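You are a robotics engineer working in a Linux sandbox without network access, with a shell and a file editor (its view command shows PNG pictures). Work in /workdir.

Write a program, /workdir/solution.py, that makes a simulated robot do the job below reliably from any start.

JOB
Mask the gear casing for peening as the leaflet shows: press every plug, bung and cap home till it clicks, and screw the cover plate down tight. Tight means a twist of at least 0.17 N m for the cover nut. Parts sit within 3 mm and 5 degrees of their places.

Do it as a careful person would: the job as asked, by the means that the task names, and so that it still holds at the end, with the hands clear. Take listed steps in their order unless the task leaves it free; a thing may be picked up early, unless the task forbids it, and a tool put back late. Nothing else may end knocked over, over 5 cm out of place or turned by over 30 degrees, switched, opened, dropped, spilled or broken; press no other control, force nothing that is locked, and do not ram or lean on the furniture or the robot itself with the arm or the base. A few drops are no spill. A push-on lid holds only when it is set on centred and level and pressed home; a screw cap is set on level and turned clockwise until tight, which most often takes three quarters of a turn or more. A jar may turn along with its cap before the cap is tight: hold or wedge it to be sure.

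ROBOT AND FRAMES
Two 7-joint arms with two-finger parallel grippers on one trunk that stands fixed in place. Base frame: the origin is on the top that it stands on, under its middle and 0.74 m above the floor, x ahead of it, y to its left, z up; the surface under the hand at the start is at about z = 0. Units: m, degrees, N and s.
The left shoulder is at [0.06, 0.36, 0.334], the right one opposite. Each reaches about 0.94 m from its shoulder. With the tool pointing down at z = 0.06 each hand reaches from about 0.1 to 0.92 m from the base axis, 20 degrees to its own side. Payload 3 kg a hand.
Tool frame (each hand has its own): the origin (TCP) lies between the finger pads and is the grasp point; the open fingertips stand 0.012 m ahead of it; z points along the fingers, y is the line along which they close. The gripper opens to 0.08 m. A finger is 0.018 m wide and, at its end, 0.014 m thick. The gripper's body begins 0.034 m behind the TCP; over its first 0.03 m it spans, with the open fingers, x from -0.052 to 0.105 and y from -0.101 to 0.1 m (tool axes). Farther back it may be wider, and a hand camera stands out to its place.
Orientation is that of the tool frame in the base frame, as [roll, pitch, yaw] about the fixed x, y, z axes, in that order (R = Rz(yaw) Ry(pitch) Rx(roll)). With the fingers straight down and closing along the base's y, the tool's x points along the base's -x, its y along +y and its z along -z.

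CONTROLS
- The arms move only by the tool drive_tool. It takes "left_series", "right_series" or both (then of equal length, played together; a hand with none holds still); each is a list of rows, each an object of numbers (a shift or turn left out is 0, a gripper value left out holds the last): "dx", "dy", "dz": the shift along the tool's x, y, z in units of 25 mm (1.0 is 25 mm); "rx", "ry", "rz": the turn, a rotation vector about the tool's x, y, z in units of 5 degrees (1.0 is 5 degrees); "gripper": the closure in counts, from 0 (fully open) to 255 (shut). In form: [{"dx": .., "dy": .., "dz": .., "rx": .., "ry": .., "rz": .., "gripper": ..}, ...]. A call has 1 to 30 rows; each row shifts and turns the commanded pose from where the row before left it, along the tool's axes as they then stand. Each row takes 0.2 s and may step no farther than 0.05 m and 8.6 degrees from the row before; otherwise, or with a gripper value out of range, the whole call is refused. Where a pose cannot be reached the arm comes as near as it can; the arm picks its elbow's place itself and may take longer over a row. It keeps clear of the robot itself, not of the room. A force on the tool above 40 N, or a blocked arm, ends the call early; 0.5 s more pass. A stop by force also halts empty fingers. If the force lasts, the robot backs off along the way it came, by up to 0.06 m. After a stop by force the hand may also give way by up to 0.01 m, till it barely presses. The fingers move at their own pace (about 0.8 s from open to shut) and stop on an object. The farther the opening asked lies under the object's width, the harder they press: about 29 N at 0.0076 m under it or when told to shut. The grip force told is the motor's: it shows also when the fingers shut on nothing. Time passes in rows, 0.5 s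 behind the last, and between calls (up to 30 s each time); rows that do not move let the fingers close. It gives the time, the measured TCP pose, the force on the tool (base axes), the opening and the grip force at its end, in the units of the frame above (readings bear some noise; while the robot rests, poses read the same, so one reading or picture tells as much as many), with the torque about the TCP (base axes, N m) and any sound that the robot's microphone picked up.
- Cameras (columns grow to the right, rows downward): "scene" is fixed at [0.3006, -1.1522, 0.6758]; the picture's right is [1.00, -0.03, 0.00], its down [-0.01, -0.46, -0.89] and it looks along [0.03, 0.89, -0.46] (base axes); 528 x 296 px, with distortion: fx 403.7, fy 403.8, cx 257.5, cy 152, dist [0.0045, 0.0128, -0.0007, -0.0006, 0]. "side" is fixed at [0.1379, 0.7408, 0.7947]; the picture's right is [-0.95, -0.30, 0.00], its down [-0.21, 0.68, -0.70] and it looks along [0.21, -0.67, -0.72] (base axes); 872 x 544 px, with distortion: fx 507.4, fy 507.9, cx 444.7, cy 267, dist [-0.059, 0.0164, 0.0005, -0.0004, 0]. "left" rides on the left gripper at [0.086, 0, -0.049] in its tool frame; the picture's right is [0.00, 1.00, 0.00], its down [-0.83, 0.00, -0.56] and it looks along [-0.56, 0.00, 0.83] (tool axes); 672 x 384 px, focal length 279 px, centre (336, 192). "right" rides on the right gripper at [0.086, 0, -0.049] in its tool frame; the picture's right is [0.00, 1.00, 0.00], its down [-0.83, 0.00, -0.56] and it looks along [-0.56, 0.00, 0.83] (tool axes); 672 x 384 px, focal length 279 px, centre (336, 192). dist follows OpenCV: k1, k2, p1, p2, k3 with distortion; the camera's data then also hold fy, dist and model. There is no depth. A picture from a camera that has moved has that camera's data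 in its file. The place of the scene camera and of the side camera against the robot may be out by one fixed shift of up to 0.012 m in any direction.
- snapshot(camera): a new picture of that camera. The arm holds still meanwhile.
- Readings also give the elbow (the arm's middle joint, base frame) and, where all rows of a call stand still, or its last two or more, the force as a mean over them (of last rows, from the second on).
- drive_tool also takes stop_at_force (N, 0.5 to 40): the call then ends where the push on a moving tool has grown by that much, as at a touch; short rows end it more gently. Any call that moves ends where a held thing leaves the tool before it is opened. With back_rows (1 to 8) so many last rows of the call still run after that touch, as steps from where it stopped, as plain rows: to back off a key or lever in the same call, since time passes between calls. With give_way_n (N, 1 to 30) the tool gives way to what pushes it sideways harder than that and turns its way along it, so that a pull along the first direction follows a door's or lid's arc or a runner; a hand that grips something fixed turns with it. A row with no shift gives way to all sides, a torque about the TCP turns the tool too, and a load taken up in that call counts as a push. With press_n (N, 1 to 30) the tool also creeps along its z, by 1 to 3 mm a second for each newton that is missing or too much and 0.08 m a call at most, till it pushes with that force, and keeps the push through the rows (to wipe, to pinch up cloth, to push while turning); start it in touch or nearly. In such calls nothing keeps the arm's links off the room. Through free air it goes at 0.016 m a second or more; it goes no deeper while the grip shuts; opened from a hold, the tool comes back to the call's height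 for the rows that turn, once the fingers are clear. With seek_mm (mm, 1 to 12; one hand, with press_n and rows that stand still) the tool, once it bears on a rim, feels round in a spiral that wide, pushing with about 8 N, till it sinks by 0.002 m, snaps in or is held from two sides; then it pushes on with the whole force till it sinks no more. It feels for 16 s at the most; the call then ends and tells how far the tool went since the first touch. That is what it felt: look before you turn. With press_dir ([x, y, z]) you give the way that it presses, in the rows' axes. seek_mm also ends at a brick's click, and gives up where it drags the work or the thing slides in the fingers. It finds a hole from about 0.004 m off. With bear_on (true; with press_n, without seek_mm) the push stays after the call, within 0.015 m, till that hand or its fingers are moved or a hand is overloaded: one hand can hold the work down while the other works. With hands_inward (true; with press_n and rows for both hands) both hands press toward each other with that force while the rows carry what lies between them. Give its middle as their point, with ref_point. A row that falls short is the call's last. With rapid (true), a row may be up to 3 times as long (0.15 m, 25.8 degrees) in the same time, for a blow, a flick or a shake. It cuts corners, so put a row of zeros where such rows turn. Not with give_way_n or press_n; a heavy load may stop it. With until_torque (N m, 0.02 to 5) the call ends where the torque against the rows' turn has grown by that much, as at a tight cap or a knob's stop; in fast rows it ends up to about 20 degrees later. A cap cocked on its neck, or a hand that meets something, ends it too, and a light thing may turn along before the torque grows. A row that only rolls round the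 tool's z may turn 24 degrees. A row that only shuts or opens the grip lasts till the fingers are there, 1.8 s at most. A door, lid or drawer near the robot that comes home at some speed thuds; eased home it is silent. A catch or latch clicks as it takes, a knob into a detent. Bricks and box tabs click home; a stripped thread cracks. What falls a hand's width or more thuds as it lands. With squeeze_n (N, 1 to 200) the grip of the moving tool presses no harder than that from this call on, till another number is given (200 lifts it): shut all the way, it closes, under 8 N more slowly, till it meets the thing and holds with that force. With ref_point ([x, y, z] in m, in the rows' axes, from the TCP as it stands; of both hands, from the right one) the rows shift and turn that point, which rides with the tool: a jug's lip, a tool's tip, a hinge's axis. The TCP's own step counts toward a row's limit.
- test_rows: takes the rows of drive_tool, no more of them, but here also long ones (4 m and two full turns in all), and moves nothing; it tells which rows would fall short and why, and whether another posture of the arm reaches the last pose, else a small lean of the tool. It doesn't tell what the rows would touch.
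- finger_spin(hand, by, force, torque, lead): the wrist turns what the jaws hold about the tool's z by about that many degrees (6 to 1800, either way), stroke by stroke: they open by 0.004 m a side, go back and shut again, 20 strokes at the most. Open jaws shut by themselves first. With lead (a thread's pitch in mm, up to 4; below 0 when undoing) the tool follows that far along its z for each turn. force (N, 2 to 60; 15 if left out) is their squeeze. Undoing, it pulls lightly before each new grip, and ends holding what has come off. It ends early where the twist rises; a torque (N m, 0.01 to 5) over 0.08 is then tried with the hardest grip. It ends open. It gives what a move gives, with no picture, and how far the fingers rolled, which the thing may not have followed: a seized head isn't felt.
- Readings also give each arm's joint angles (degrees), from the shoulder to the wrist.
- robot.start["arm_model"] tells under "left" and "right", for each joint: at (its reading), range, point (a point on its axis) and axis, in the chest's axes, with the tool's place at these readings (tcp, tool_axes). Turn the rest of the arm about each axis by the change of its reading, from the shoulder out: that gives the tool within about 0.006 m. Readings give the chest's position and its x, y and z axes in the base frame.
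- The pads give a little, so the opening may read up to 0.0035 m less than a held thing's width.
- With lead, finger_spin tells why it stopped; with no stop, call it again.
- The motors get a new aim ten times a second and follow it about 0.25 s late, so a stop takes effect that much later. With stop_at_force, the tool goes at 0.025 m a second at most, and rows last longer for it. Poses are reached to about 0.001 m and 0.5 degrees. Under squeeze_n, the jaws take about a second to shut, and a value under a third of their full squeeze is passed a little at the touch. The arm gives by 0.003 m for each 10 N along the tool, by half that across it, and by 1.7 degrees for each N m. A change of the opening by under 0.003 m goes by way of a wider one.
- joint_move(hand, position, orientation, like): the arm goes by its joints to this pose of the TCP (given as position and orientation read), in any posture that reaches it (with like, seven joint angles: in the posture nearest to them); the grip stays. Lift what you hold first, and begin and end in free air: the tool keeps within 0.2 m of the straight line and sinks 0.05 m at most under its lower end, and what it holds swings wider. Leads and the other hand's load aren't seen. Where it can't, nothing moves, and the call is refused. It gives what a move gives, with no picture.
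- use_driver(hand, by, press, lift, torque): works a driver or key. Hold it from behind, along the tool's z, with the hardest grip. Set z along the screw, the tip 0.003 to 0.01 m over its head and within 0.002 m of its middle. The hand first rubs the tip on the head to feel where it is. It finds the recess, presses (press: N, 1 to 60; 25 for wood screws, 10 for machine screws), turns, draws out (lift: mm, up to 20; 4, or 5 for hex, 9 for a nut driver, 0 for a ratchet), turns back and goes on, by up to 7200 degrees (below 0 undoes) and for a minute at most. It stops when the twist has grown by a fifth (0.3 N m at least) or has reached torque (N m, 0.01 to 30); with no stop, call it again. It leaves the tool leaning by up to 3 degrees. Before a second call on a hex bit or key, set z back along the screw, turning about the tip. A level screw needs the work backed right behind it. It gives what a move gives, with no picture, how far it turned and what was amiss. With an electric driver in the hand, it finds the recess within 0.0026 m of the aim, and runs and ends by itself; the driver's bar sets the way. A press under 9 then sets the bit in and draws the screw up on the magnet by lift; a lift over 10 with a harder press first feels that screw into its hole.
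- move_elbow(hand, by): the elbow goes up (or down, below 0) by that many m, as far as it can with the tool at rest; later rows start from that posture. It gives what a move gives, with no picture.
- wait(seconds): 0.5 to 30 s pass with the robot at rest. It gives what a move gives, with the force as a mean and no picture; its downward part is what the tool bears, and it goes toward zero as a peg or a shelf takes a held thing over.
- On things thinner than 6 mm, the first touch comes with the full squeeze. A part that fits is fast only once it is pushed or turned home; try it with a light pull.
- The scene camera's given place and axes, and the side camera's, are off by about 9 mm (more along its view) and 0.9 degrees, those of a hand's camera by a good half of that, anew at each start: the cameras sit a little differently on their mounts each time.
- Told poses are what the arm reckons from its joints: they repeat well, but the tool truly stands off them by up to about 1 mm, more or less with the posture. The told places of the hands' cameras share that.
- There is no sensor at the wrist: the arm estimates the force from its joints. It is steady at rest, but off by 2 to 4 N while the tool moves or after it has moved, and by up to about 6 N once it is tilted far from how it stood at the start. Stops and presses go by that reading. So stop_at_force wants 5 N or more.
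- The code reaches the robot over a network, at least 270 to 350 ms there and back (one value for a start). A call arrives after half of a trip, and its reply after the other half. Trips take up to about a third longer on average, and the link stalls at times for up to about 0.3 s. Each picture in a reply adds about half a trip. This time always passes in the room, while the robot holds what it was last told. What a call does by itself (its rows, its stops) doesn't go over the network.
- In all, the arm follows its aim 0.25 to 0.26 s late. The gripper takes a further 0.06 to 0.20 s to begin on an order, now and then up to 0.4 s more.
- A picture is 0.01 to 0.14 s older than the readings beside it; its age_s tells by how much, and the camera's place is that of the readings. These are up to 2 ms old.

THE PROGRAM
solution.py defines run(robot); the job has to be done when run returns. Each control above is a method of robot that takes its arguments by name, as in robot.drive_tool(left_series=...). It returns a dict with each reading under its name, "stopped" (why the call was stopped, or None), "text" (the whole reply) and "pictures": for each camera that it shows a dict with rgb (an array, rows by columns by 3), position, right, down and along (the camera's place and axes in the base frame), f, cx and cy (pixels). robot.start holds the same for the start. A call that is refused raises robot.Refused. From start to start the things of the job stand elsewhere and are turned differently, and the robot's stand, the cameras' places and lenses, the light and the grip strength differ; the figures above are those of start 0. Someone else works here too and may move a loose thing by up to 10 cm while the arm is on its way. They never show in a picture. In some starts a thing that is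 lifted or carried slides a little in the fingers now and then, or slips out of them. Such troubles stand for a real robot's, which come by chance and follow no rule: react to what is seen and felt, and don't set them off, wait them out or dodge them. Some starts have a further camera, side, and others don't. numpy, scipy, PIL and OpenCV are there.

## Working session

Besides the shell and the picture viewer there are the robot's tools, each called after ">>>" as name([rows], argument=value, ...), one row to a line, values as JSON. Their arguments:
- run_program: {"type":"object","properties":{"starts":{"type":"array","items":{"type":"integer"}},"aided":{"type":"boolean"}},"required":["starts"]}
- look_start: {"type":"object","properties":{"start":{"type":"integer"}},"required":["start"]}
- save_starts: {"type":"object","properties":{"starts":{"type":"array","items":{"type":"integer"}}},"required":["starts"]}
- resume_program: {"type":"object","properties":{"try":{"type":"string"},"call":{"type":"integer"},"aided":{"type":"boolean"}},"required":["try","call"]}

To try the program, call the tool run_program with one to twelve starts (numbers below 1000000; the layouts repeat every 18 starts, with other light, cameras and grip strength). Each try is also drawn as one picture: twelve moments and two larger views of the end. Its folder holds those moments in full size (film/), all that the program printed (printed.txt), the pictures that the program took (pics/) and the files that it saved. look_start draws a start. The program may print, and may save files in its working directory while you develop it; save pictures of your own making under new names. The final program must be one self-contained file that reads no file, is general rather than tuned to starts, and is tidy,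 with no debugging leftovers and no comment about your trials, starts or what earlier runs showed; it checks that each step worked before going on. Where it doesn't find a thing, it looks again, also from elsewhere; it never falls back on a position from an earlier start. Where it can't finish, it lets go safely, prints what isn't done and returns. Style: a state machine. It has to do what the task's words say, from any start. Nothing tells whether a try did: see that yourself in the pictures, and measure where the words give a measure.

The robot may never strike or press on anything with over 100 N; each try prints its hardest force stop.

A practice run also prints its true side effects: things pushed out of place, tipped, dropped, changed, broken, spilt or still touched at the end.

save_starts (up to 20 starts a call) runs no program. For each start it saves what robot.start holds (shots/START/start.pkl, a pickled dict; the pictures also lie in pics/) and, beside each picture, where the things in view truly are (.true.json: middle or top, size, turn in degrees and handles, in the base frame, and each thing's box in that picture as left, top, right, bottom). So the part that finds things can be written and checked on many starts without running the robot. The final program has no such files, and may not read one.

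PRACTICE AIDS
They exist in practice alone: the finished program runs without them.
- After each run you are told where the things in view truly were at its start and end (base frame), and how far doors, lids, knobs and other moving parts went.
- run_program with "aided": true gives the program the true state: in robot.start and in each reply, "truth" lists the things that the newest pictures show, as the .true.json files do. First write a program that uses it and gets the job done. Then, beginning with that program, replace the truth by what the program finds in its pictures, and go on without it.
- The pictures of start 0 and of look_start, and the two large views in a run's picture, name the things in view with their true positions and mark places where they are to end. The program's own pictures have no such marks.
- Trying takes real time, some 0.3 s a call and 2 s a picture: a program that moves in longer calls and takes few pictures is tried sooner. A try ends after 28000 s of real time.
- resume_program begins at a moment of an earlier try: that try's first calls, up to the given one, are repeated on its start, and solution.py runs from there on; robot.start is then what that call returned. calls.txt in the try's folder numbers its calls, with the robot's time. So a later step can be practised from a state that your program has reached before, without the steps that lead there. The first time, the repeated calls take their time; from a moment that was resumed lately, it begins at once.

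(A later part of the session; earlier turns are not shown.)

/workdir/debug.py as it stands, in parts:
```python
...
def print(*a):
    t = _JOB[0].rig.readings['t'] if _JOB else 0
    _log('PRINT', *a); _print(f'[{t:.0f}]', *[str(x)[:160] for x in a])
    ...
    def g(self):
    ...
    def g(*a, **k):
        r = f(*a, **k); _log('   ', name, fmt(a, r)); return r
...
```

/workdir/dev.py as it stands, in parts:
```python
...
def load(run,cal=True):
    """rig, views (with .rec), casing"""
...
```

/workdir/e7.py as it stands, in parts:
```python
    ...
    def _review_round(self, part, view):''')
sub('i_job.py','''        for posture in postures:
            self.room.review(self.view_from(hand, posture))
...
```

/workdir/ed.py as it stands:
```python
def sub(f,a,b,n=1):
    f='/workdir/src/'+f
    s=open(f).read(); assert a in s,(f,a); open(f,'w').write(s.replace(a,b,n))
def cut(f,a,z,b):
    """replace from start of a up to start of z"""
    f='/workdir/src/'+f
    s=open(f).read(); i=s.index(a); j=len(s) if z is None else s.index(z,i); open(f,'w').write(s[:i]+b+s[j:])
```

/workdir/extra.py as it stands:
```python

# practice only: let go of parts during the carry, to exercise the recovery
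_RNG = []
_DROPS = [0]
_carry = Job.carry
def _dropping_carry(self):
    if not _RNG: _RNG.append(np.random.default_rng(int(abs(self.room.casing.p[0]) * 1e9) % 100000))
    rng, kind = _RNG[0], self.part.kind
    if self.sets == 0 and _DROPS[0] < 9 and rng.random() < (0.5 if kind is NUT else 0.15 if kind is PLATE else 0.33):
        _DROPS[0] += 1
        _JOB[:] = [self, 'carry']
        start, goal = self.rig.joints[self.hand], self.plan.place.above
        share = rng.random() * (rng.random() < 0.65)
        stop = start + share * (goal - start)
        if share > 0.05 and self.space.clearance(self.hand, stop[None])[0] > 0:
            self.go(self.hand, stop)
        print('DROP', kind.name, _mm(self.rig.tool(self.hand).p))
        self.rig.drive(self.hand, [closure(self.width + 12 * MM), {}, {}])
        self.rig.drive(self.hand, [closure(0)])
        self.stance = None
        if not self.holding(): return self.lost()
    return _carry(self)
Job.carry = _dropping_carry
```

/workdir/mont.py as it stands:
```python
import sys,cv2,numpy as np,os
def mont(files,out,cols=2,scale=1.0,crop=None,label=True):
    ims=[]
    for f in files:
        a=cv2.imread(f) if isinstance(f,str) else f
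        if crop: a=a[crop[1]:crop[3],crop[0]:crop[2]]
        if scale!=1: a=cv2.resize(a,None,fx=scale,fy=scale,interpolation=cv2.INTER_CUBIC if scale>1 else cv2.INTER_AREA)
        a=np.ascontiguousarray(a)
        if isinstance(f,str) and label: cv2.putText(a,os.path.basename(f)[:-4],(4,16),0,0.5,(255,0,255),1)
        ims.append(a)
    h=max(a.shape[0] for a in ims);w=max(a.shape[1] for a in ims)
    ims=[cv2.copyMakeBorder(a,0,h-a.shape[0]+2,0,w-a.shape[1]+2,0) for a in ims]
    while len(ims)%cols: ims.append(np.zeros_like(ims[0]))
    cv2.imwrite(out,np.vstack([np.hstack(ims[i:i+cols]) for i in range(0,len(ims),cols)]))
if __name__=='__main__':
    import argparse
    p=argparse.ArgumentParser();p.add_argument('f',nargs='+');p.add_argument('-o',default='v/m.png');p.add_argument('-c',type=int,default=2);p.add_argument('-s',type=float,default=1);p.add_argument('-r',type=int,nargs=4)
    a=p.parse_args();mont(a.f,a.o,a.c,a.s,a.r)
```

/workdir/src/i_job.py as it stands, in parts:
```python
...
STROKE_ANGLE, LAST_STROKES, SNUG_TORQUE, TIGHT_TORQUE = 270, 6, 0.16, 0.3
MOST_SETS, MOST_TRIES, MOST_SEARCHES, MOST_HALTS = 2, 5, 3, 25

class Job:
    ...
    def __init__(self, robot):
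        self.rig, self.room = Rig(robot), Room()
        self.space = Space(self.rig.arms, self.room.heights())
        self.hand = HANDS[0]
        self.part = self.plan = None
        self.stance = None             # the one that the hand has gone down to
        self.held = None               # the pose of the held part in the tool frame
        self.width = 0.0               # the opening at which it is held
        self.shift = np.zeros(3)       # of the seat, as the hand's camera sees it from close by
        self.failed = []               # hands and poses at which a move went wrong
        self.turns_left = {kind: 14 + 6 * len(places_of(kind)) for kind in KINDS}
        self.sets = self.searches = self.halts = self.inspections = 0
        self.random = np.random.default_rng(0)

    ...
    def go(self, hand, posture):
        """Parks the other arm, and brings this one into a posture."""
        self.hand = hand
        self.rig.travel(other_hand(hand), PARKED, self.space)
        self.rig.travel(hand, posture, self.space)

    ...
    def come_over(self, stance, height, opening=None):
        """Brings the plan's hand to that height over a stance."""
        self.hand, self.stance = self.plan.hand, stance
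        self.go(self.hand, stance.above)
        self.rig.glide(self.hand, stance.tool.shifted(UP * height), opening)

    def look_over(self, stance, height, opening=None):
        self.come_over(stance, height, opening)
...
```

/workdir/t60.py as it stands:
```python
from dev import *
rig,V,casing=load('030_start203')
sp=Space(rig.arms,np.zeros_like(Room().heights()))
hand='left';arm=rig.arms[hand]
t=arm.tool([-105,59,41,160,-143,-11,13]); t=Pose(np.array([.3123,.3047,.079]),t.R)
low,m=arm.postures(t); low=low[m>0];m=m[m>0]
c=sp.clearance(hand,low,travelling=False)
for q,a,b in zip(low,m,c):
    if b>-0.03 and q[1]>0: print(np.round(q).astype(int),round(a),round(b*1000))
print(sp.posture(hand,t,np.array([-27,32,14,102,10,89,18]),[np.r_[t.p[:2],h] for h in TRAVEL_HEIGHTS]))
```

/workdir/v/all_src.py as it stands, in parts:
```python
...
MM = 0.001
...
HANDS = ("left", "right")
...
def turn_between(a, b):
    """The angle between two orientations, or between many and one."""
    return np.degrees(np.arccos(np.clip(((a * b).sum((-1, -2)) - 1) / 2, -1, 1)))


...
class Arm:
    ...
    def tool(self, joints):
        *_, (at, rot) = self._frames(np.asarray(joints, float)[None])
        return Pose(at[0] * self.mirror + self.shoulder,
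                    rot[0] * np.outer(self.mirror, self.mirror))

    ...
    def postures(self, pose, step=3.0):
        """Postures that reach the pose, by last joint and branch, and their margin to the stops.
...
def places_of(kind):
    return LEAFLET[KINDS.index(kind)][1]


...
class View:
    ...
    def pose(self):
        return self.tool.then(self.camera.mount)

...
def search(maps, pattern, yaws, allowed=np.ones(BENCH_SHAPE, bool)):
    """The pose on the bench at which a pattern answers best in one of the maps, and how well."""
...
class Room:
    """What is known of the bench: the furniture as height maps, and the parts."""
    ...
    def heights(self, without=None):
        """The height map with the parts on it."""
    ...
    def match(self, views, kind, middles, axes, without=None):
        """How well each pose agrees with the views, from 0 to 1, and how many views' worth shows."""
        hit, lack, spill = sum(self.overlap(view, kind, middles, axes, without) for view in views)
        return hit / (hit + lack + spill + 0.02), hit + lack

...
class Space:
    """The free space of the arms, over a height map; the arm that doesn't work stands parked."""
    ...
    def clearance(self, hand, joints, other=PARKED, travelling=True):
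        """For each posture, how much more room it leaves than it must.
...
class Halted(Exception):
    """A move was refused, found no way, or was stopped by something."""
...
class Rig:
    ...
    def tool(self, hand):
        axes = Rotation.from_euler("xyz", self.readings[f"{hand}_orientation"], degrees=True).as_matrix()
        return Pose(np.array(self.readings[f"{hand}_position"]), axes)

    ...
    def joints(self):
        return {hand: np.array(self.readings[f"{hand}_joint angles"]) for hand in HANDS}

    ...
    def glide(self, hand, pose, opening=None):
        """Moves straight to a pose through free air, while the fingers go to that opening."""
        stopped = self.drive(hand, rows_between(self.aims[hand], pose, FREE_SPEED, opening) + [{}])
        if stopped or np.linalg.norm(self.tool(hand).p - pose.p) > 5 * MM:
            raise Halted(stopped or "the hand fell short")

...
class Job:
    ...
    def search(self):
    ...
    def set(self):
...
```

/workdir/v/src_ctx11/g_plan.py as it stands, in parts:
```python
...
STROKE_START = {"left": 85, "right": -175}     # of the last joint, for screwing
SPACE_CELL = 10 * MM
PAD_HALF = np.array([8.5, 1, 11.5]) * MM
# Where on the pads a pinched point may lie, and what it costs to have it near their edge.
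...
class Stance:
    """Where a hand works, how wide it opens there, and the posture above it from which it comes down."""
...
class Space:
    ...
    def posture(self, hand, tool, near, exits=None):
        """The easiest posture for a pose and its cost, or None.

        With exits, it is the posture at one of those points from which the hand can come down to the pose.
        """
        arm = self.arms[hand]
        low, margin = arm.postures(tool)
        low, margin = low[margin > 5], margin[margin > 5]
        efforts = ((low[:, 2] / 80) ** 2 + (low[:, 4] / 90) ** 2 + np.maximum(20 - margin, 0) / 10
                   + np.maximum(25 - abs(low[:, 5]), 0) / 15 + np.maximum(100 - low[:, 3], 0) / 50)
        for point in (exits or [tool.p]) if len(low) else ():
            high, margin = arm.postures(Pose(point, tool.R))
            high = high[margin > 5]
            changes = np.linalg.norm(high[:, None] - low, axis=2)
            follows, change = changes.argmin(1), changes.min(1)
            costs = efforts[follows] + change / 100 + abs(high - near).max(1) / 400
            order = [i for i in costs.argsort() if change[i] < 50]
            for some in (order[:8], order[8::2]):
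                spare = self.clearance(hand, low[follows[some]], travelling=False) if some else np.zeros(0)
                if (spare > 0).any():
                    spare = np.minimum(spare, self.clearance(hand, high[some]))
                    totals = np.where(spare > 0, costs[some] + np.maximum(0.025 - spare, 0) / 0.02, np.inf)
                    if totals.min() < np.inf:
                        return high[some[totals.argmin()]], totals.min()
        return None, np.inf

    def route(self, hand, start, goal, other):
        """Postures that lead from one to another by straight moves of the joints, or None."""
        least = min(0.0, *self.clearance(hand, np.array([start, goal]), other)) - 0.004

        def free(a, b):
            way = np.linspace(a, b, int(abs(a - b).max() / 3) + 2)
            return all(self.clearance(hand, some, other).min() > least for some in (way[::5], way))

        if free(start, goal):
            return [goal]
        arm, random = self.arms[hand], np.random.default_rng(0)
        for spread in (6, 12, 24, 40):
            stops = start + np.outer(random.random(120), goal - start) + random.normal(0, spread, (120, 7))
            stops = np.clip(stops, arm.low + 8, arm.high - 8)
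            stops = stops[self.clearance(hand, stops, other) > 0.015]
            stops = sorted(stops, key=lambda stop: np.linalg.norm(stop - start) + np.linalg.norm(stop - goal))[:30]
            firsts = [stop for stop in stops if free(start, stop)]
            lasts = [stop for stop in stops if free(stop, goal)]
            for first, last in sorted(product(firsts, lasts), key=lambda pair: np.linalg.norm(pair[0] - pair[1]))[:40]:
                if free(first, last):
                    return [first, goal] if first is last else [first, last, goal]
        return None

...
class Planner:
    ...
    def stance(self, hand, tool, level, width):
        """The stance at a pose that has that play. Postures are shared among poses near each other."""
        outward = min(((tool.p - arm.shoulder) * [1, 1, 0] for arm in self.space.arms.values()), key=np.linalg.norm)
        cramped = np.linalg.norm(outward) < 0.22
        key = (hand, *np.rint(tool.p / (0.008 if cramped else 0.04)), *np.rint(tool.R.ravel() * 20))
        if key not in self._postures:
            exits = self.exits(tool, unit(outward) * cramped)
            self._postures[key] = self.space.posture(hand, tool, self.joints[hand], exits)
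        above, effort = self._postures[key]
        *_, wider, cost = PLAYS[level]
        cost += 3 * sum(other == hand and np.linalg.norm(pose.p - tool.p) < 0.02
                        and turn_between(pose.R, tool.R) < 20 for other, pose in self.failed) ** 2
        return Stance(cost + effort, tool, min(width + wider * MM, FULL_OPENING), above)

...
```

```bash
cd /workdir; cat > t61.py <<'E'
from dev import *
import re
rig,V,casing=load('030_start203')
sp=Space(rig.arms,np.zeros_like(Room().heights())-1)
res=[]
for f in sorted(sum((glob.glob(f'runs/{a}*/log.txt') for a in sys.argv[1:]),[])):
    st='';last={}
    for l in open(f):
        if re.match('[A-Z]+ ',l) and not l.startswith('PRINT'): st=l.strip()
        m=re.search(r't([\d.]+) (drive|joint)\d* (.) \[(.*?)\] q \[(.*?)\]',l)
        if m and not st.startswith('SURVEY'):
            q=np.array(m.group(5).split(),float);h='left' if m.group(3)=='l' else 'right'
            res.append((f[5:-8],st,m.group(1),m.group(2),h,q))
for h in HANDS:
    R=[r for r in res if r[4]==h];Q=np.array([r[5] for r in R])
    c=np.concatenate([sp.clearance(h,Q[i:i+500],travelling=False) for i in range(0,len(Q),500)])
    print(h,len(c),np.histogram(c*1000,[-99,-20,-15,-10,-5,0,5,10,99])[0])
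    seen=set()
    for i in c.argsort():
        if c[i]>-0.002: break
        if (R[i][0],R[i][1].split(' ',1)[-1]) in seen: continue
        seen.add((R[i][0],R[i][1].split(' ',1)[-1]));print(round(c[i]*1000),*R[i][:5],R[i][5].astype(int).tolist())
E
python3 t61.py 024 025 026 027 028 029 030 | head -50; cat t7.py
```

```text
left 13849 [   0    3   19   31   11   15    5 2369]
-17 024_start41 CARRY wide plug 1035.5 drive left [-108, 53, 46, 164, -139, -14, 14]
-16 030_start203 SET wide plug 1315.9 drive left [-105, 60, 41, 160, -143, -11, 13]
right 14898 [  17    9    0    4   25   29   35 3565]
-25 030_start200 APPROACH stud cap 1471.0 drive right [21, 60, 83, 120, -46, 91, -138]
-7 030_start207 GRIP small plug 1480.9 drive right [61, 50, 20, 93, -30, 45, -54]
-6 029_start117 GRIP cover nut 503.4 drive right [88, 26, -9, 144, 20, 12, 29]
-2 028_start110 PRESS small plug 1241.2 drive right [48, 72, 60, 53, -57, 78, -72]
-2 026_start56 PRESS small plug 1148.3 drive right [48, 72, 60, 53, -57, 78, 48]
-2 026_start57 APPROACH small plug 1335.8 drive right [52, 48, 31, 92, -36, 54, -37]
-2 024_start38 PRESS small plug 1375.5 joint right [48, 73, 61, 52, -58, 79, -163]
from dev import *
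class FakeRig:
    def __init__(s,n):
        st=pickle.load(open(f'shots/{n}/start.pkl','rb'))
        s.arms={h:Arm(h,st['arm_model'][h],np.array(st['chest position'])) for h in HANDS}
        s.joints={h:PARKED for h in HANDS}
def job_of(s):
    d=pickle.load(open(f'v/room{s}.pkl','rb'))
    import dev; dev.Rig=lambda r:r
    J=Job(FakeRig(s))
    r=J.room; r.casing=Pose(*d['casing']); r.ground=d['ground'].astype(np.float32); r.barred=d['barred']; r.surveyed=True
    r.floor=cv2.morphologyEx(r.ground, cv2.MORPH_OPEN, np.ones((27, 27), np.uint8))
    r.loose=[Part(KIND[n],Pose(p,R),[0]*k,False,pr) for n,p,R,k,pr in d['parts']]
    for p in r.loose:
        if p.kind is PLATE: p.pose=flat_pose(*p.pose.p[:2],heading(p.pose.R[:,0]),0.009 if p.pose.p[2]>0.007 else 0.005)
    if s==12 and sum(p.kind is NUT for p in r.loose)<2: r.loose.append(Part(NUT,flat_pose(.235,-.37,0,.0114),[0,0]))
    return J
def one(s):
    cv2.setNumThreads(1)
    J=job_of(s); r=J.room; out=[]; T=time.time(); worst=0
    while True:
        t=time.time(); st=J.choose(); dt=time.time()-t; worst=max(worst,dt)
        if st is State.EXAMINE:
            J.part.examined=True
            h,ps=J.space.viewpoints(J.part.pose.p,J.rig.joints)
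            if not ps: out.append(f'   NO VIEW {J.part.kind.name} {np.round(J.part.pose.p*1000)}')
        elif st is State.SEARCH: J.searches=99
        elif st is State.TIGHTEN: J.plan.seat.done=True
        elif st is State.APPROACH:
            pl=J.plan;p=pl.part;g=p.pose.inverse().then(pl.pick.tool)
            rt=[J.space.route(pl.hand,a,b,PARKED) for a,b in((J.rig.joints[pl.hand],pl.pick.above),(pl.pick.above,pl.place.above))]
            line=f"   {p.kind.name:11s} {np.round(p.pose.p*1000)} t{p.tilt:3.0f} {pl.hand[0]} {'' if pl.seat else 'RELAY '+str(np.round(pl.target.p*1000))+' t%.0f'%angle_between(pl.target.R[:,2],UP)} c{pl.cost:.1f} {pl.pick.cost:.1f} {pl.place.cost:.1f} th{angle_between(-g.R[:,2],UP):.0f} o{np.hypot(*g.p[:2])*1000:.1f} z{(g.p[2]+p.kind.length/2)*1000:.1f} w{(pl.pick.opening-p.kind.width)*1000:.0f} lean{angle_between(-pl.pick.tool.R[:,2],UP):.0f} roll{np.degrees(pl.pick.tool.R[2,1]):.0f} skew{np.degrees(np.arcsin(g.R[2,1])):.0f} {[x and len(x) for x in rt]} {dt:.1f}s"
            if ALL or not pl.seat or pl.cost>7 or None in rt or dt>12 or pl.pick.opening-p.kind.width<9*MM: out.append(line)
            r.loose.remove(p); J.hand=pl.hand; J.searches=0
            if pl.seat: r.fitted.append(Part(p.kind,pl.target)); pl.seat.filled=True; pl.seat.done=p.kind is not NUT
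            else: r.loose.append(Part(p.kind,pl.target,[0,0],True))
            J.rig.joints={h:pl.place.above if h==pl.hand else PARKED for h in HANDS}
        elif st is not State.CHOOSE: break
    left=[f'{p.kind.name} {np.round(p.pose.p*1000)} t{p.tilt:.0f}' for p in r.loose]
    return '\n'.join([f'start {s} {time.time()-T:.0f}s worst {worst:.0f}s done {sum(x.done for x in r.seats)} LEFT {left}']+out)
ALL=os.environ.get('ALL')
if __name__=='__main__':
    from multiprocessing import Pool
    for o in Pool(2).imap(one,[int(a) for a in sys.argv[1:]] or range(18)): print(o,flush=True)
```

```bash
cd /workdir; rm -f extra.py; cp -r src v/src_ctx12; cat ed.py; grep -c . src/g_plan.py; grep -n "halfway\|DRIFT" src/*.py; (time python3 t7.py > v/plan_before.txt) 2>&1 | grep real; grep -c . v/plan_before.txt; grep ^start v/plan_before.txt
```

```text
def sub(f,a,b,n=1):
    f='/workdir/src/'+f
    s=open(f).read(); assert a in s,(f,a); open(f,'w').write(s.replace(a,b,n))
def cut(f,a,z,b):
    """replace from start of a up to start of z"""
    f='/workdir/src/'+f
    s=open(f).read(); i=s.index(a); j=len(s) if z is None else s.index(z,i); open(f,'w').write(s[:i]+b+s[j:])
341
real	8m1.527s
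64
start 0 35s worst 10s done 17 LEFT []
start 1 53s worst 10s done 17 LEFT []
start 2 105s worst 18s done 17 LEFT []
start 3 36s worst 12s done 17 LEFT []
start 4 58s worst 18s done 17 LEFT []
start 5 103s worst 29s done 17 LEFT []
start 6 35s worst 13s done 17 LEFT []
start 7 46s worst 12s done 17 LEFT []
start 8 25s worst 7s done 17 LEFT []
start 9 36s worst 5s done 17 LEFT []
start 10 47s worst 22s done 17 LEFT []
start 11 52s worst 15s done 17 LEFT []
start 12 47s worst 20s done 17 LEFT []
start 13 51s worst 11s done 17 LEFT []
start 14 59s worst 20s done 17 LEFT []
start 15 51s worst 16s done 17 LEFT []
start 16 51s worst 21s done 17 LEFT []
start 17 47s worst 15s done 17 LEFT []
```

```bash
cd /workdir; python3 - <<'E'
from ed import *
sub('g_plan.py','''SPACE_CELL = 10 * MM
''','''DRIFT = 15                  # how far a joint may stray from the plan, as the arm places its elbow itself
SPACE_CELL = 10 * MM
''')
cut('g_plan.py','''            for some in (order[:8], order[8::2]):''','''    def route(''','''            for some in filter(None, (order[:8], order[8::2])):
                totals = costs[some] + self.crowding(hand, high[some], low[follows[some]], low)
                if totals.min() < np.inf:
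                    return high[some[totals.argmin()]], totals.min()
        return None, np.inf

    def crowding(self, hand, starts, ends, others):
        """What it costs that the arm has little room on its way down, also in other postures near the end."""
        spare = self.clearance(hand, ends, travelling=False)
        if spare.max() <= 0:
            return np.inf
        halfway = self.clearance(hand, (starts + ends) / 2, travelling=False)
        spare = np.min([spare, halfway, self.clearance(hand, starts)], 0)
        near = abs(ends[:, None] - others).max(2) < DRIFT
        strayed = np.where(near[:, near.any(0)], self.clearance(hand, others[near.any(0)], travelling=False), 0).min(1)
        return np.where(spare > 0, np.maximum(0.025 - spare, 0) / 0.02 + np.maximum(-strayed, 0) / 0.002, np.inf)

    def leads_down(self, hand, joints, tool):
        """Whether the arm stays clear on its way from the posture that it has taken down to a pose."""
        low, margin = self.arms[hand].postures(tool)
        end = low[np.where(margin > 0, np.linalg.norm(low - joints, axis=1), np.inf).argmin()]
        return self.clearance(hand, np.linspace(joints, end, 4), travelling=False).min() > -0.009

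''')
cut('g_plan.py','''        cost += 3 * sum(other == hand''','''        return Stance(cost + effort''','''        failures = sum(other == hand and np.linalg.norm(pose.p - tool.p) < 0.02
                       and turn_between(pose.R, tool.R) < 20 for other, pose in self.failed)
        cost += 3 * failures ** 2 if failures < MOST_FAILURES else np.inf
''')
sub('g_plan.py','''SPACE_CELL = 10 * MM
''','''MOST_FAILURES = 4           # at one stance
SPACE_CELL = 10 * MM
''')
sub('i_job.py','''        self.go(self.hand, stance.above)
        self.rig.glide(''','''        self.go(self.hand, stance.above)
        if not self.space.leads_down(self.hand, self.rig.joints[self.hand], stance.tool):
            raise Halted("the arm has too little room to go down")
        self.rig.glide(''')
E
cat > t62.py <<'E'
from dev import *
import re
rig,V,casing=load('030_start203')
sp=Space(rig.arms,np.zeros_like(Room().heights()))
res=[]
for f in sorted(sum((glob.glob(f'runs/{a}*/log.txt') for a in sys.argv[1:]),[])):
    st='';top=None;low=None
    def flush():
        if top and low and low[1][2]<top[3][2]-20:
            h=top[0];tool=rig.arms[h].tool(low[0])
            L,m=rig.arms[h].postures(tool);end=L[np.where(m>0,np.linalg.norm(L-top[1],axis=1),np.inf).argmin()]
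            res.append((sp.clearance(h,np.linspace(top[1],end,4),travelling=False).min(),abs(end-low[0]).max(),f[5:-8],top[2],h,top[1].astype(int).tolist(),low[0].astype(int).tolist()))
    for l in open(f):
        if re.match('[A-Z]+ ',l) and not l.startswith('PRINT'): st=l.strip()
        m=re.search(r't([\d.]+) (drive|joint)\d* (.) \[(.*?)\] q \[(.*?)\]',l)
        if m and not st.startswith('SURVEY'):
            q=np.array(m.group(5).split(),float);h='left' if m.group(3)=='l' else 'right';p=np.array(m.group(4).split(),float)
            if m.group(2)=='joint': flush();top=(h,q,st+m.group(1),p);low=None
            elif top and (low is None or p[2]<low[1][2]-5): low=(q,p)
res.sort(key=lambda r:r[0]);print(len(res),np.percentile([r[1] for r in res],[50,90,99,100]))
seen=set()
for r in res[:60]:
    if r[2] in seen: continue
    seen.add(r[2]);print(round(r[0]*1000),round(r[1]),*r[2:])
E
python3 t62.py 024 025 026 027 028 029 030 | head -14; python3 t60.py | tail -1
```

```text
3799 [  1.82   5.52  20.93 201.  ]
-40 125 030_start201 TIGHTEN cover nut649.5 right [44, 0, 20, 150, -1, 30, -176] [86, 11, -21, 150, 12, 20, 85]
-23 0 030_start200 APPROACH stud cap1548.9 right [19, 58, 88, 120, -43, 94, -139] [21, 59, 83, 120, -46, 91, -138]
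-22 5 024_start41 CARRY wide plug1034.2 left [-109, 46, 51, 166, -133, -18, 12] [-105, 59, 41, 160, -144, -11, 14]
-16 98 028_start111 TIGHTEN cover nut476.0 right [-9, 1, 72, 150, -1, 30, -176] [52, 11, 10, 150, -6, 20, 98]
-12 2 030_start203 CARRY wide plug1310.8 left [-110, 47, 54, 165, -138, -18, 19] [-105, 60, 41, 160, -143, -11, 13]
-10 150 028_start112 PRESS small plug1072.3 left [-139, 7, 84, 120, -6, 58, -22] [76, 31, 0, 112, 0, 37, 75]
-7 0 030_start207 APPROACH small plug1473.9 right [54, 37, 26, 97, -19, 51, -47] [61, 50, 20, 93, -30, 45, -54]
-6 5 029_start117 APPROACH cover nut497.3 right [86, 3, -13, 144, 8, 37, 36] [88, 26, -9, 144, 20, 12, 29]
-4 0 028_start110 PRESS small plug1234.9 right [48, 72, 59, 53, -56, 78, -72] [49, 76, 56, 53, -57, 74, -72]
-3 6 026_start56 PRESS small plug1142.2 right [48, 72, 59, 53, -56, 78, 48] [49, 76, 56, 53, -56, 74, 47]
-3 3 025_start48 APPROACH cover nut171.9 left [46, 59, 48, 72, -44, 66, -69] [50, 70, 42, 68, -47, 57, -68]
-2 0 024_start38 PRESS small plug1375.5 right [48, 73, 61, 52, -58, 79, -163] [48, 77, 58, 52, -59, 74, -162]
-2 0 026_start57 APPROACH small plug1333.9 right [50, 42, 34, 92, -33, 60, -39] [54, 53, 28, 90, -38, 51, -36]
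(array([-117.06,   62.48,   81.28,  162.01,  156.53,  -15.87,  105.  ]), np.float64(6.381106974617782))
```

```bash
cd /workdir; (python3 t7.py > v/plan_after.txt 2>&1 &) ; for n in 206 202; do echo == $n; grep -E '^(CHOOSE|SEARCH|EXAMINE|APPROACH|TIGHTEN|LAY|SET|PRINT|  plan|    cover nut)' runs/030_start$n/log.txt | awk '/small bung/{exit} {print}' | cut -c1-120 | tr '\n' ';' | sed -E 's/ +/ /g; s/cover nut/N/g; s/CHOOSE ;/C;/g; s/th[0-9]+ o[0-9.]+ z[0-9.]+ w[0-9]+//g; s/cpu [0-9.]+//g' | cut -c1-5000; echo; done
```

```text
== 206
 N [ 544.1 -207.3 7.4] t1 n7 4.6; N [ 224.8 -314.7 9.9] t28 n2 1.9;C; plan left cover plate [ 298.9 -301.8 8.8] t0 -> [339.8 -23.3 67. ] cost 2.9 0.7 0.5  ;APPROACH cover plate; plan left cover plate [ 299.1 -301.9 8.7] t1 -> [339.8 -23.3 67. ] cost 3.1 0.8 0.6  ;SET cover plate;C;EXAMINE N; N [ 544.2 -207.4 7.8] t1 n7 10.1;C;EXAMINE N; N [ 225. -314.6 10.3] t28 n5 21.0;C; plan left N [ 544.2 -207.4 7.8] t1 -> [374.3 -23.3 79.4] cost 2.5 1.0 0.3  ;APPROACH N; plan left N [ 544.1 -207.4 7.8] t1 -> [374.3 -23.3 79.4] cost 2.4 0.8 0.3  ;PRINT DROP N [ 544.5 -207.8 150.1];PRINT The N has left the fingers.;SEARCH ; N [ 543.7 -207.8 7.6] t0 n3 2.4; N [ 224.8 -314.9 9.3] t28 n3 2.0;C;EXAMINE N; N [ 224.9 -314.5 10. ] t28 n5 10.5;C;EXAMINE N; N [ 543.7 -207.9 7.8] t0 n5 8.6;C; plan left N [ 224.9 -314.5 10. ] t28 -> [374.3 -23.3 79.4] cost 3.9 1.1 0.6  ;APPROACH N; plan left N [ 224.8 -314.7 9.9] t28 -> [374.3 -23.3 79.4] cost 3.3 0.8 0.3  ;PRINT DROP N [ 223.1 -313.8 150.2];PRINT The N has left the fingers.;SEARCH ; N [ 137.7 -319.9 8.1] t179 n5 2.2; N [ 543.2 -207.6 7.7] t1 n5 3.7;C;EXAMINE N; N [ 137.5 -319.4 7.6] t1 n2 0.8;C;EXAMINE N; N [ 543.6 -207.8 7.7] t1 n7 10.1;C; plan right N [ 543.6 -207.8 7.7] t1 -> [374.3 -23.3 79.4] cost 2.6 0.9 0.5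  ;APPROACH N; plan right N [ 543.5 -207.9 7.9] t2 -> [374.3 -23.3 79.4] cost 2.4 0.7 0.5  ;PRINT DROP N [ 543.6 -208.2 150.5];PRINT The N has left the fingers.;SEARCH ; N [ 137.8 -319.9 7.2] t179 n5 2.1; N [ 544.2 -207.9 7.6] t1 n4 2.7;C;EXAMINE N; N [ 137.7 -319.6 9. ] t178 n2 1.0;C;EXAMINE N; N [ 544. -208. 8.] t1 n6 8.6;C; plan right N [ 544. -208. 8.] t1 -> [374.3 -23.3 79.4] cost 2.7 1.0 0.5  ;APPROACH N; plan right N [ 543.9 -208. 8.1] t1 -> [374.3 -23.3 79.4] cost 2.4 0.7 0.5  ;SET N;C;TIGHTEN N;C;SEARCH ; N [ 137.5 -320. 7.3] t180 n3 2.2;C;EXAMINE N; N [ 137.6 -319.1 8.2] t1 n2 0.6;C;SEARCH ; N [ 137.7 -319.1 8.2] t178 n3 2.4;C;EXAMINE N; N [ 137.5 -319.5 7.7] t1 n2 0.6;C;SEARCH ; N [ 137.6 -320.5 7.2] t180 n5 2.0;C;EXAMINE N; N [ 137.7 -319.4 7.7] t1 n2 0.8;C;C;

== 202
 N [423.9 44.4 7.6] t2 n7 9.6; N [470.1 -67.5 7.7] t2 n7 4.8;C; plan left cover plate [ 296.7 -302.3 5.6] t0 -> [290.3 126.5 67. ] cost 4.4 1.0 0.4  ;APPROACH cover plate; plan left cover plate [ 296.3 -301.8 3.5] t0 -> [290.3 126.5 67. ] cost 4.9 0.8 0.5  ;PRINT DROP cover plate [333.2 -53.5 173.7];PRINT The cover plate has left the fingers.;SEARCH ; N [423.9 44.5 8. ] t1 n3 2.8; N [470.1 -67.3 7.6] t1 n6 2.6;C; plan right cover plate [330.2 -45.4 8.4] t0 -> [290.3 126.5 67. ] cost 5.0 2.5 0.3  ;APPROACH cover plate; plan right cover plate [330.4 -45.2 8.3] t0 -> [290.3 126.5 67. ] cost 4.7 1.2 0.2  ;SET cover plate;C;EXAMINE N; N [470.1 -67. 8.1] t1 n7 8.3;C;EXAMINE N; N [423.9 44.8 8.5] t1 n6 11.1;C; plan right N [469.9 -67. 8.3] t1 -> [255.8 126.5 79.4] cost 2.7 1.3 0.2  ;APPROACH N; plan right N [469.8 -67.1 8.2] t1 -> [255.8 126.5 79.4] cost 2.6 1.2 0.2  ;PRINT DROP N [347.2 69.3 149.9];PRINT The N has left the fingers.;SEARCH ; N [423.7 44.7 8.2] t1 n5 5.5; N [346.9 -36.1 16.1] t91 n5 1.7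;C;EXAMINE N; N [346.8 -36.3 16.3] t92 n7 1.7;C;EXAMINE N; N [423.5 44.7 8.3] t0 n7 18.3;C; plan right N [346.9 -36.3 16.1] t92 -> [324.8 126.5 79.4] cost 6.7 0.8 2.3  ;APPROACH N; plan right N [346.9 -36.4 16.1] t92 -> [324.8 126.5 79.4] cost 6.2 0.3 2.2  ;PRINT DROP N [346.6 -33. 150.3];PRINT The N has left the fingers.;SEARCH ; N [423.7 44.6 7.9] t1 n6 6.3; N [346.6 -40.5 15.8] t90 n5 ;C;EXAMINE N; N [346.6 -40.6 16. ] t91 n7 ;C;EXAMINE N; N [423.6 44.7 8.2] t0 n7 19.2;C; plan right N [346.7 -40.7 16. ] t92 -> [324.8 126.5 79.4] cost 6.7 1.3 2.0  ;APPROACH N;PRINT The N doesn't lie as planned.;C; plan left N [346.8 -37.7 15.6] t86 -> [255.8 126.5 79.4] cost 5.6 1.2 0.7  ;APPROACH N; plan left N [346.6 -37.4 16.4] t87 -> [255.8 126.5 79.4] cost 5.0 0.8 0.6  ;PRINT DROP N [346.9 -41.1 150.6];PRINT The N has left the fingers.;SEARCH ; N [423.6 44.8 8.1] t1 n7 5.5; N [346.9 -36.7 16.2] t88 n7 0.7;C;EXAMINE N; N [423.6 44.7 8.2] t1 n7 10.4; N [347. -33.6 17.1] t89 n2 5.6;C;EXAMINE N; N [347.3 -33.4 16.4] t88 n4 5.6; N [423.6 44.8 8.4] t0 n7 16.6;C; plan left N [347.3 -33.4 16.4] t88 -> [255.8 126.5 79.4] cost 5.9 1.1 1.0  ;APPROACH N; plan left N [347.3 -33.4 16.4] t88 -> [255.8 126.5 79.4] cost 5.4 0.7 0.9  ;PRINT DROP N [324.4 -4.9 130.4];PRINT The N has left the fingers.;SEARCH ; N [423.9 44.6 7.9] t1 n7 5.6; N [327.2 -2.5 15.9] t91 n7 1.5;C;EXAMINE N; N [423.7 44.7 8.1] t0 n7 10.9;C;EXAMINE N; N [423.7 44.6 8.5] t1 n7 16.9;C; plan right N [423.7 44.6 8.5] t1 -> [255.8 126.5 79.4] cost 5.6 2.9 0.2  ;APPROACH N; plan right N [423.9 44.7 8.4] t1 -> [255.8 126.5 79.4] cost 5.5 2.9 0.2  ;PRINT DROP N [419.9 46.7 150. ];PRINT The N has left the fingers.;SEARCH ; N [430.2 219.2 7. ] t178 n7 4.1; N [326.9 -2.2 15.8] t92 n4 ;C;EXAMINE N; N [430.2 219. 7.5] t178 n7 8.6;C;EXAMINE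 N; N [327. -2.5 16.3] t93 n6 ;C; plan right N [327. -2.5 16.3] t93 -> [ 420. -320. 12.7] cost 4.2 1.6 0.5  ;APPROACH N; plan right N [327. -2.6 16.4] t93 -> [ 420. -320. 12.7] cost 4.0 1.5 0.5  ;PRINT DROP N [ 419.6 -206.6 150.4];PRINT The N has left the fingers.;SEARCH ; N [430.3 218.8 7.2] t179 n6 3.0; N [ 358.8 -177.2 16.4] t93 n5 ;C;EXAMINE N; N [430.2 218.7 7.7] t178 n7 7.5;C;EXAMINE N; N [ 359. -177.4 16.1] t92 n7 ;C; plan left N [ 359. -177.4 16.1] t92 -> [255.8 126.5 79.4] cost 8.7 3.6 0.3  ;APPROACH N; plan left N [ 359. -177.5 15.9] t92 -> [255.8 126.5 79.4] cost 9.5 3.5 0.4  ;PRINT DROP N [ 362.8 -165.5 149.8];PRINT The N has left the fingers.;SEARCH ; N [430.1 218.9 7. ] t179 n6 4.0; N [ 358.6 -176.6 16.5] t92 n4 0.7;C;EXAMINE N; N [ 358.8 -176.7 16.3] t92 n6 0.7;C;EXAMINE N; N [430. 218.9 7.6] t179 n7 8.6;C; plan left N [ 358.8 -176.7 16.3] t92 -> [255.8 126.5 79.4] cost 8.7 2.2 0.7  ;APPROACH N; plan left N [ 358.9 -176.8 16.1] t92 -> [255.8 126.5 79.4] cost 9.5 3.5 0.4  ;SET N;C;TIGHTEN N;C;
```

```bash
cd /workdir; python3 - <<'E'
from ed import *
sub('i_job.py','14 + 6 * len(places_of(kind))','30 + 10 * len(places_of(kind))')
sub('i_job.py','2, 5, 3, 25','2, 5, 3, 40')
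E
python3 - <<'E'
import glob,re
n=0
for f in sorted(glob.glob('/workdir/runs/02[4-9]*/log.txt')+glob.glob('/workdir/runs/019*/log.txt')):
    L=open(f).read().split('\n');end=[l for l in L if l.startswith('PRINT') and ('masked' in l or 'Not done' in l)]
    for i,l in enumerate(L):
        if 'has left the fingers' in l:
            k=re.search('The (.*) has',l).group(1)
            prev=[x for x in L[max(0,i-12):i] if re.search(r' t[\d.]+ ',x)]
            st=[x for x in L[:i] if re.match('[A-Z]+ ',x) and not x.startswith('PRINT')][-1].split()[0]
            first=[x for x in prev if re.search(r' g(0\.0|[0-4]\.\d)/',x) or 'left' in x.split(']')[-1] ]
            x=(first or prev)[0 if first else -1]
            m=re.search(r't([\d.]+) (\w+) . \[(.*?)\]',x)
            n+=1;print(f.split('/')[3][:3],f.split('start')[1][:-8],k,st,m.group(2),' '.join(m.group(3).split()),'|',end[-1][6:30] if end else '')
print(n)
E
```

```text
019 19 small plug GRIP drive6 243.3 371.2 150.3 | The casing is masked.
019 19 small plug REPLAN joint 412.5 146.9 150.4 | The casing is masked.
019 24 cover plate REPLAN drive4 438.5 470.1 150.6 | The casing is masked.
019 27 cover plate GRIP drive6 297.9 -99.3 150. | The casing is masked.
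019 27 large bung GRIP drive6 401. -334.2 150. | The casing is masked.
019 29 small plug REPLAN joint 511.8 -352.2 138.5 | The casing is masked.
024 32 small bung REPLAN drive3 340.5 156.7 106.1 | The casing is masked.
024 38 cover plate REPLAN joint 342.2 149.3 152.9 | The casing is masked.
024 38 small plug REPLAN joint 412.6 395.4 150.2 | The casing is masked.
024 39 cover nut GRIP drive6 574.2 -256.6 150.7 | The casing is masked.
024 39 wide plug CARRY drive4 490.6 496.9 70.9 | The casing is masked.
024 41 cover plate GRIP drive6 304.9 -117.1 150. | Not done: cover nut, wid
024 41 cover nut GRIP drive6 394.6 -301.6 150.9 | Not done: cover nut, wid
025 43 cover plate SET drive19 339.9 -23.4 90.3 | The casing is masked.
025 51 cover nut GRIP drive4 372.5 -23.9 96.9 | Not done: cover nut.
025 51 cover nut GRIP drive4 373.2 -24.5 100.6 | Not done: cover nut.
025 51 cover nut GRIP drive3 373.2 -23.4 136.6 | Not done: cover nut.
025 51 cover nut GRIP drive4 372.9 -23.5 95.2 | Not done: cover nut.
025 51 cover nut GRIP drive3 373.4 -24.1 125.3 | Not done: cover nut.
025 51 cover nut GRIP drive4 374. -23.3 105.3 | Not done: cover nut.
025 51 cover nut GRIP drive3 372.4 -23.2 137.1 | Not done: cover nut.
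025 51 cover nut GRIP drive4 373.4 -23.8 105.6 | Not done: cover nut.
025 51 cover nut GRIP drive3 374.3 -23.9 136.2 | Not done: cover nut.
025 59 cover nut GRIP drive6 501.7 66.5 150.3 | The casing is masked.
025 59 cover nut GRIP drive6 581.5 433.5 151.9 | The casing is masked.
026 55 small plug CARRY drive4 441.8 510. 67.2 | The casing is masked.
026 57 wide plug GRIP joint 333.2 348.4 150.1 | The casing is masked.
026 57 stud cap GRIP joint 432. 122.7 150.4 | The casing is masked.
027 100 cover nut GRIP drive6 428.3 -442.7 149.4 | Not done: cover nut, cov
027 107 small plug GRIP joint 506.4 6. 149.6 | The casing is masked.
028 100 large bung REPLAN joint 339.9 136.3 150. | The casing is masked.
028 100 small plug GRIP joint 497.4 231.4 150.5 | The casing is masked.
028 110 cover plate GRIP drive6 320.5 -66.1 149.4 | The casing is masked.
028 112 wide plug REPLAN joint 224.4 433.3 149.4 | The casing is masked.
028 115 large bung REPLAN joint 347.5 131.8 149.9 | The casing is masked.
028 116 cover plate GRIP drive6 299.7 -301.2 152. | The casing is masked.
028 116 cover plate GRIP drive6 298.7 -299.5 149.7 | The casing is masked.
028 116 small plug REPLAN joint 396.7 271.8 160.4 | The casing is masked.
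028 117 cover nut GRIP drive6 405.1 -21.5 150.1 | The casing is masked.
028 117 small plug REPLAN joint 316.3 322.3 157.7 | The casing is masked.
029 117 cover nut GRIP drive6 179.8 67.7 147.5 | The casing is masked.
029 127 small plug REPLAN joint 318.8 89.3 156.9 | The casing is masked.
42
```

```bash
cd /workdir; while pgrep -f t7.py >/dev/null; do sleep 5; done; grep ^start v/plan_after.txt | awk '{printf "%s %s %s %s|", $2,$3,$5,$7} END{print ""}'; diff <(sed -E 's/ [0-9.]+s$//; s/[0-9]+s worst [0-9]+s//' v/plan_before.txt) <(sed -E 's/ [0-9.]+s$//; s/[0-9]+s worst [0-9]+s//' v/plan_after.txt) | grep '^[<>]' | cut -c1-150 | head -40
```

```text
0 49s 11s 17|1 68s 13s 17|2 121s 23s 17|3 43s 11s 17|4 66s 19s 17|5 121s 34s 17|6 47s 16s 17|7 59s 15s 17|8 30s 8s 17|9 44s 6s 17|10 55s 23s 17|11 61s 16s 17|12 52s 22s 17|13 52s 10s 17|14 55s 17s 17|15 50s 16s 17|16 50s 19s 17|17 46s 15s 17|
>    stud cap    [ 254. -449.   11.] t  0 r  c4.8 1.1 1.6 th42 o0.0 z18.1 w18 lean42 roll-0 skew0 [1, 1]
<    small plug  [203. 464.  15.] t  0 l  c5.5 1.1 1.8 th49 o0.0 z31.7 w18 lean49 roll-0 skew0 [1, 1]
<    small plug  [209. 228.   8.] t 98 r RELAY [ 420. -370.    8.] t96 c8.0 3.0 1.0 th83 o10.4 z11.7 w16 lean15 roll0 skew-5 [1, 1]
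>    small plug  [209. 228.   8.] t 98 r RELAY [ 420. -370.    8.] t96 c8.0 3.1 1.0 th83 o10.4 z11.7 w16 lean15 roll0 skew-5 [1, 1]
<    small plug  [263. 417.  16.] t  0 r  c4.0 1.6 0.6 th21 o0.0 z31.7 w18 lean21 roll-0 skew-0 [2, 1]
<    wide plug   [241. 406.  10.] t101 r RELAY [ 420. -420.   12.] t101 c8.7 2.5 1.0 th120 o7.2 z3.4 w24 lean21 roll-5 skew3 [1, 2]
>    wide plug   [241. 406.  10.] t101 r RELAY [ 420. -420.   12.] t101 c8.8 2.6 1.0 th120 o7.2 z3.4 w24 lean21 roll-5 skew3 [1, 2]
```

```bash
cd /workdir; cat src/a_geo.py src/c_things.py
```

```text
"""Masks a gear casing for peening, in the order of the leaflet.

The two hand cameras find the casing, the parts and what stands around them.
A planner picks hand, grip and posture for each part; a state machine then
fetches it, sets it on, drives it home and checks the result.

Lengths are in metres and angles in degrees, in the robot's base frame.
"""
import re
from collections import Counter
from dataclasses import dataclass, field, replace
from enum import Enum, auto
from functools import cached_property, lru_cache, reduce
from itertools import combinations, product

import cv2
import numpy as np
from scipy.ndimage import distance_transform_edt, map_coordinates
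from scipy.optimize import least_squares, minimize
from scipy.spatial.transform import Rotation

# --------------------------------------------------------------- geometry

MM = 0.001
UP = np.array([0.0, 0.0, 1.0])
HANDS = ("left", "right")
TOOL_DOWN = np.diag([-1.0, 1.0, -1.0])


def other_hand(hand):
    return HANDS[hand == "left"]


def turn(axis, degrees):
    """Rotation matrices about x, y or z (axis 0, 1, 2), for one angle or many."""
    angle = np.radians(np.asarray(degrees, float))
    i, j = (axis + 1) % 3, (axis + 2) % 3
    rot = np.zeros(angle.shape + (3, 3))
    rot[..., axis, axis] = 1
    rot[..., i, i] = rot[..., j, j] = np.cos(angle)
    rot[..., j, i] = np.sin(angle)
    rot[..., i, j] = -np.sin(angle)
    return rot


def from_rotvec(vector):
    return cv2.Rodrigues(np.asarray(vector, float))[0]


def to_rotvec(rot):
    return Rotation.from_matrix(rot).as_rotvec()


def unit(vector):
    return vector / np.linalg.norm(vector, axis=-1, keepdims=True)


def angle_between(a, b):
    return float(np.degrees(np.arccos(np.clip(unit(a) @ unit(b), -1, 1))))


def wrap(degrees):
    return (degrees + 180) % 360 - 180


def heading(vector):
    return float(np.degrees(np.arctan2(vector[1], vector[0])))


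def across(axis):
    """Two unit vectors at right angles to the axis and to each other."""
    x, y, z = axis
    first = unit(np.array([-y, x, 0.0]) if abs(z) < 0.7 else np.array([z, 0.0, -x]))
    a, b, c = first
    return first, np.array([y * c - z * b, z * a - x * c, x * b - y * a])


def pointing_down(yaw, tilt=0.0):
    """Tool axes with the fingers down; a positive tilt raises the camera."""
    return turn(2, yaw) @ TOOL_DOWN @ turn(1, tilt)


@dataclass
class Pose:
    p: np.ndarray
    R: np.ndarray

    def place(self, points):
        return np.asarray(points) @ self.R.T + self.p

    def local(self, points):
        return (np.asarray(points) - self.p) @ self.R

    def shifted(self, shift):
        return Pose(self.p + shift, self.R)

    def then(self, other):
        return Pose(self.place(other.p), self.R @ other.R)

    def inverse(self):
        return Pose(-self.p @ self.R, self.R.T)


def leaned(pose, middle, axis):
    """A pose moved to that middle, with its z turned onto that axis by the shortest way."""
    normal = np.cross(pose.R[:, 2], axis)
    angle = np.radians(angle_between(pose.R[:, 2], axis))
    return Pose(np.array(middle), from_rotvec(normal * angle / (np.linalg.norm(normal) + 1e-12)) @ pose.R)


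def turn_between(a, b):
    """The angle between two orientations, or between many and one."""
    return np.degrees(np.arccos(np.clip(((a * b).sum((-1, -2)) - 1) / 2, -1, 1)))


def flat_pose(x, y, yaw, z=0.0):
    return Pose(np.array([x, y, z], float), turn(2, yaw))



# ----------------------------------------------------- parts and casing

@dataclass(frozen=True, eq=False)
class Kind:
    """A kind of part. Its own frame has z along its axis, from the end that goes in first."""
    name: str
    colour: str
    rings: np.ndarray      # from, to and radius of the cylinders that make it up
    entry: float           # height of its lower end when it first meets its seat
    seated: float          # the same when it is home
    lying: tuple = ()      # tilts at which it may be found lying; it can be laid down at the first

    @property
    def length(self):
        return self.rings[-1, 1]

    @property
    def radius(self):
        return self.rings[:, 2].max()

    @property
    def handle(self):
        """The cylinder that is gripped."""
        return self.rings[np.argmax(self.rings[:, 1] - self.rings[:, 0])]

    @property
    def width(self):
        return 2 * self.handle[2]


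def kind_in_mm(name, colour, rings, entry, seated, lying=()):
    return Kind(name, colour, np.array(rings) * MM, entry * MM, seated * MM, lying)


PLATE_HALF = np.array([23, 51, 5]) * MM
PLATE = kind_in_mm("cover plate", "black", [[0, 10, 23]], 82, 62)
NUT = kind_in_mm("cover nut", "gold", [[0, 3.3, 6], [3.3, 14.8, 12.2]], 82, 72, (90, 26))
SMALL_BUNG = kind_in_mm("small bung", "orange", [[0, 10, 13.5], [10, 13.6, 20], [13.6, 32, 9.1], [32, 33, 8]],
                        62, 52, (57, 120))
LARGE_BUNG = kind_in_mm("large bung", "green", [[0, 10, 19.6], [10, 13.6, 26], [13.6, 32, 9.1], [32, 33, 8]],
                        62, 52, (57, 132))
WIDE_PLUG = kind_in_mm("wide plug", "blue", [[0, 3, 6.1], [3, 10, 7.1], [10, 13.6, 11.5], [13.6, 33, 8]],
                       62, 52, (101, 65))
STUD_CAP = kind_in_mm("stud cap", "gold", [[0, 20.5, 7.5], [20.5, 22, 6]], 74, 56, (90,))
SMALL_PLUG = kind_in_mm("small plug", "red", [[0, 3, 2.6], [3, 10, 3.7], [10, 13.6, 8], [13.6, 32, 6], [32, 33, 5]],
                        62, 52, (96, 62))
THREAD_PITCH, NUT_START = 1 * MM, 6.3 * MM      # a nut's thread takes so far over its seat

# The leaflet's steps in order, with the places in the casing's frame (mm) and each hole's radius.
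LEAFLET = [
    (PLATE, [(0, -92.5)], 0),
    (NUT, [(-34.5, -92.5), (34.5, -92.5)], 0),
    (SMALL_BUNG, [(0, -13)], 14.75),
    (LARGE_BUNG, [(0, 67)], 20.7),
    (WIDE_PLUG, [(-23, 127), (23, 127)], 7.1),
    (STUD_CAP, [(-70.3, -36.4), (70.3, -36.4), (-70.3, 73.4), (70.3, 73.4)], 0),
    (SMALL_PLUG, [(-73, -127), (73, -127), (-74, 21), (74, 21), (-72, 127), (72, 127)], 3.85)]
KINDS = [kind for kind, _, _ in LEAFLET]
HOLE_EDGE_Z, WINDOW_Z = 60.4 * MM, 61.6 * MM
WINDOW_HALF = np.array([21.7, 12.7]) * MM


@dataclass(eq=False)
class Seat:
    """A place on the casing where one part belongs."""
    kind: Kind
    at: np.ndarray
    hole: float
    filled: bool = False
    done: bool = False
    tries: int = 0         # to press or screw its part home

    def outline(self):
        """Points on the edge of the dark opening here, and the way outward from each."""
        if self.kind is PLATE:
            ways = np.repeat([[1, 0, 0], [-1, 0, 0], [0, 1, 0], [0, -1, 0]], 6, axis=0)
            along = ways[:, [1, 0, 2]] * np.tile(np.linspace(-0.65, 0.65, 6), 4)[:, None]
            return (ways + along) * np.r_[WINDOW_HALF, 0] + np.r_[self.at[:2], WINDOW_Z], ways
        count = 0 if not self.hole else 16 if self.hole < 10 * MM else 28
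        ways = turn(2, np.arange(count) * 360 / max(count, 1))[:, :, 0]
        return ways * self.hole + np.r_[self.at[:2], HOLE_EDGE_Z], ways


def make_seats():
    return [Seat(kind, np.array([x * MM, y * MM, kind.seated]), hole * MM)
            for kind, places, hole in LEAFLET for x, y in places]


def block(half_x, half_y, top, x=0, y=0):
    """An upright block from sizes in mm, as its outline and the height of its top."""
    corners = np.array([[1, 1, 0], [-1, 1, 0], [-1, -1, 0], [1, -1, 0]]) * [half_x, half_y, 0]
    return (corners + [x, y, 0]) * MM, top * MM


def post(radius, top, x=0, y=0):
    return (turn(2, np.arange(0, 360, 20))[:, :, 0] * radius + [x, y, 0]) * MM, top * MM


def places_of(kind):
    return LEAFLET[KINDS.index(kind)][1]


CASING_SHAPE = (
    [block(109, 164, 10), block(100, 153, 19), block(91, 144, 52), block(51, 22, 62, 0, -92.5),
     block(12, 165, 31), post(22, 62, *places_of(SMALL_BUNG)[0]), post(28, 62, *places_of(LARGE_BUNG)[0])]
    + [post(7, 16, x, y) for x in (-99, 99) for y in (-153, 153)]
    + [post(3, 82, *place) for place in places_of(NUT)]
    + [post(13, 62, *place) for place in places_of(WIDE_PLUG)]
    + [post(*size, *place) for place in places_of(STUD_CAP) for size in ((9.5, 56), (4, 74))]
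    + [post(9.5, 62, *place) for place in places_of(SMALL_PLUG)])
TRAY_SHAPE = ([block(124, 114, 4)] + [block(2.5, 114, 9.5, x, 0) for x in (-122, 122)]
              + [block(124, 2.5, 9.5, 0, y) for y in (-112, 112)])
RACK_SHAPE = ([block(74.5, 71.5, 12)] + [post(8, 22, x, y) for x in (-48.5, -2) for y in (-46, 0, 46)]
              + [post(11.5, 22, 48, y) for y in (-29, 29)])
# What the hand has to keep off of the robot itself: an arm's foot, and the foot of the camera mast.
FOOT_SHAPE = [post(100, 155)]
MAST_SHAPE = [post(53, 56), block(86, 27, 106, -15), post(30, 900, -10)]
# The leaflet leans back from its lower edge, which lies along the y of its frame.
STAND_SHAPE = [block(100 - x / 2, 212, min(12 + 1.75 * x, 275), 100 + x / 2) for x in range(0, 160, 2)]
```

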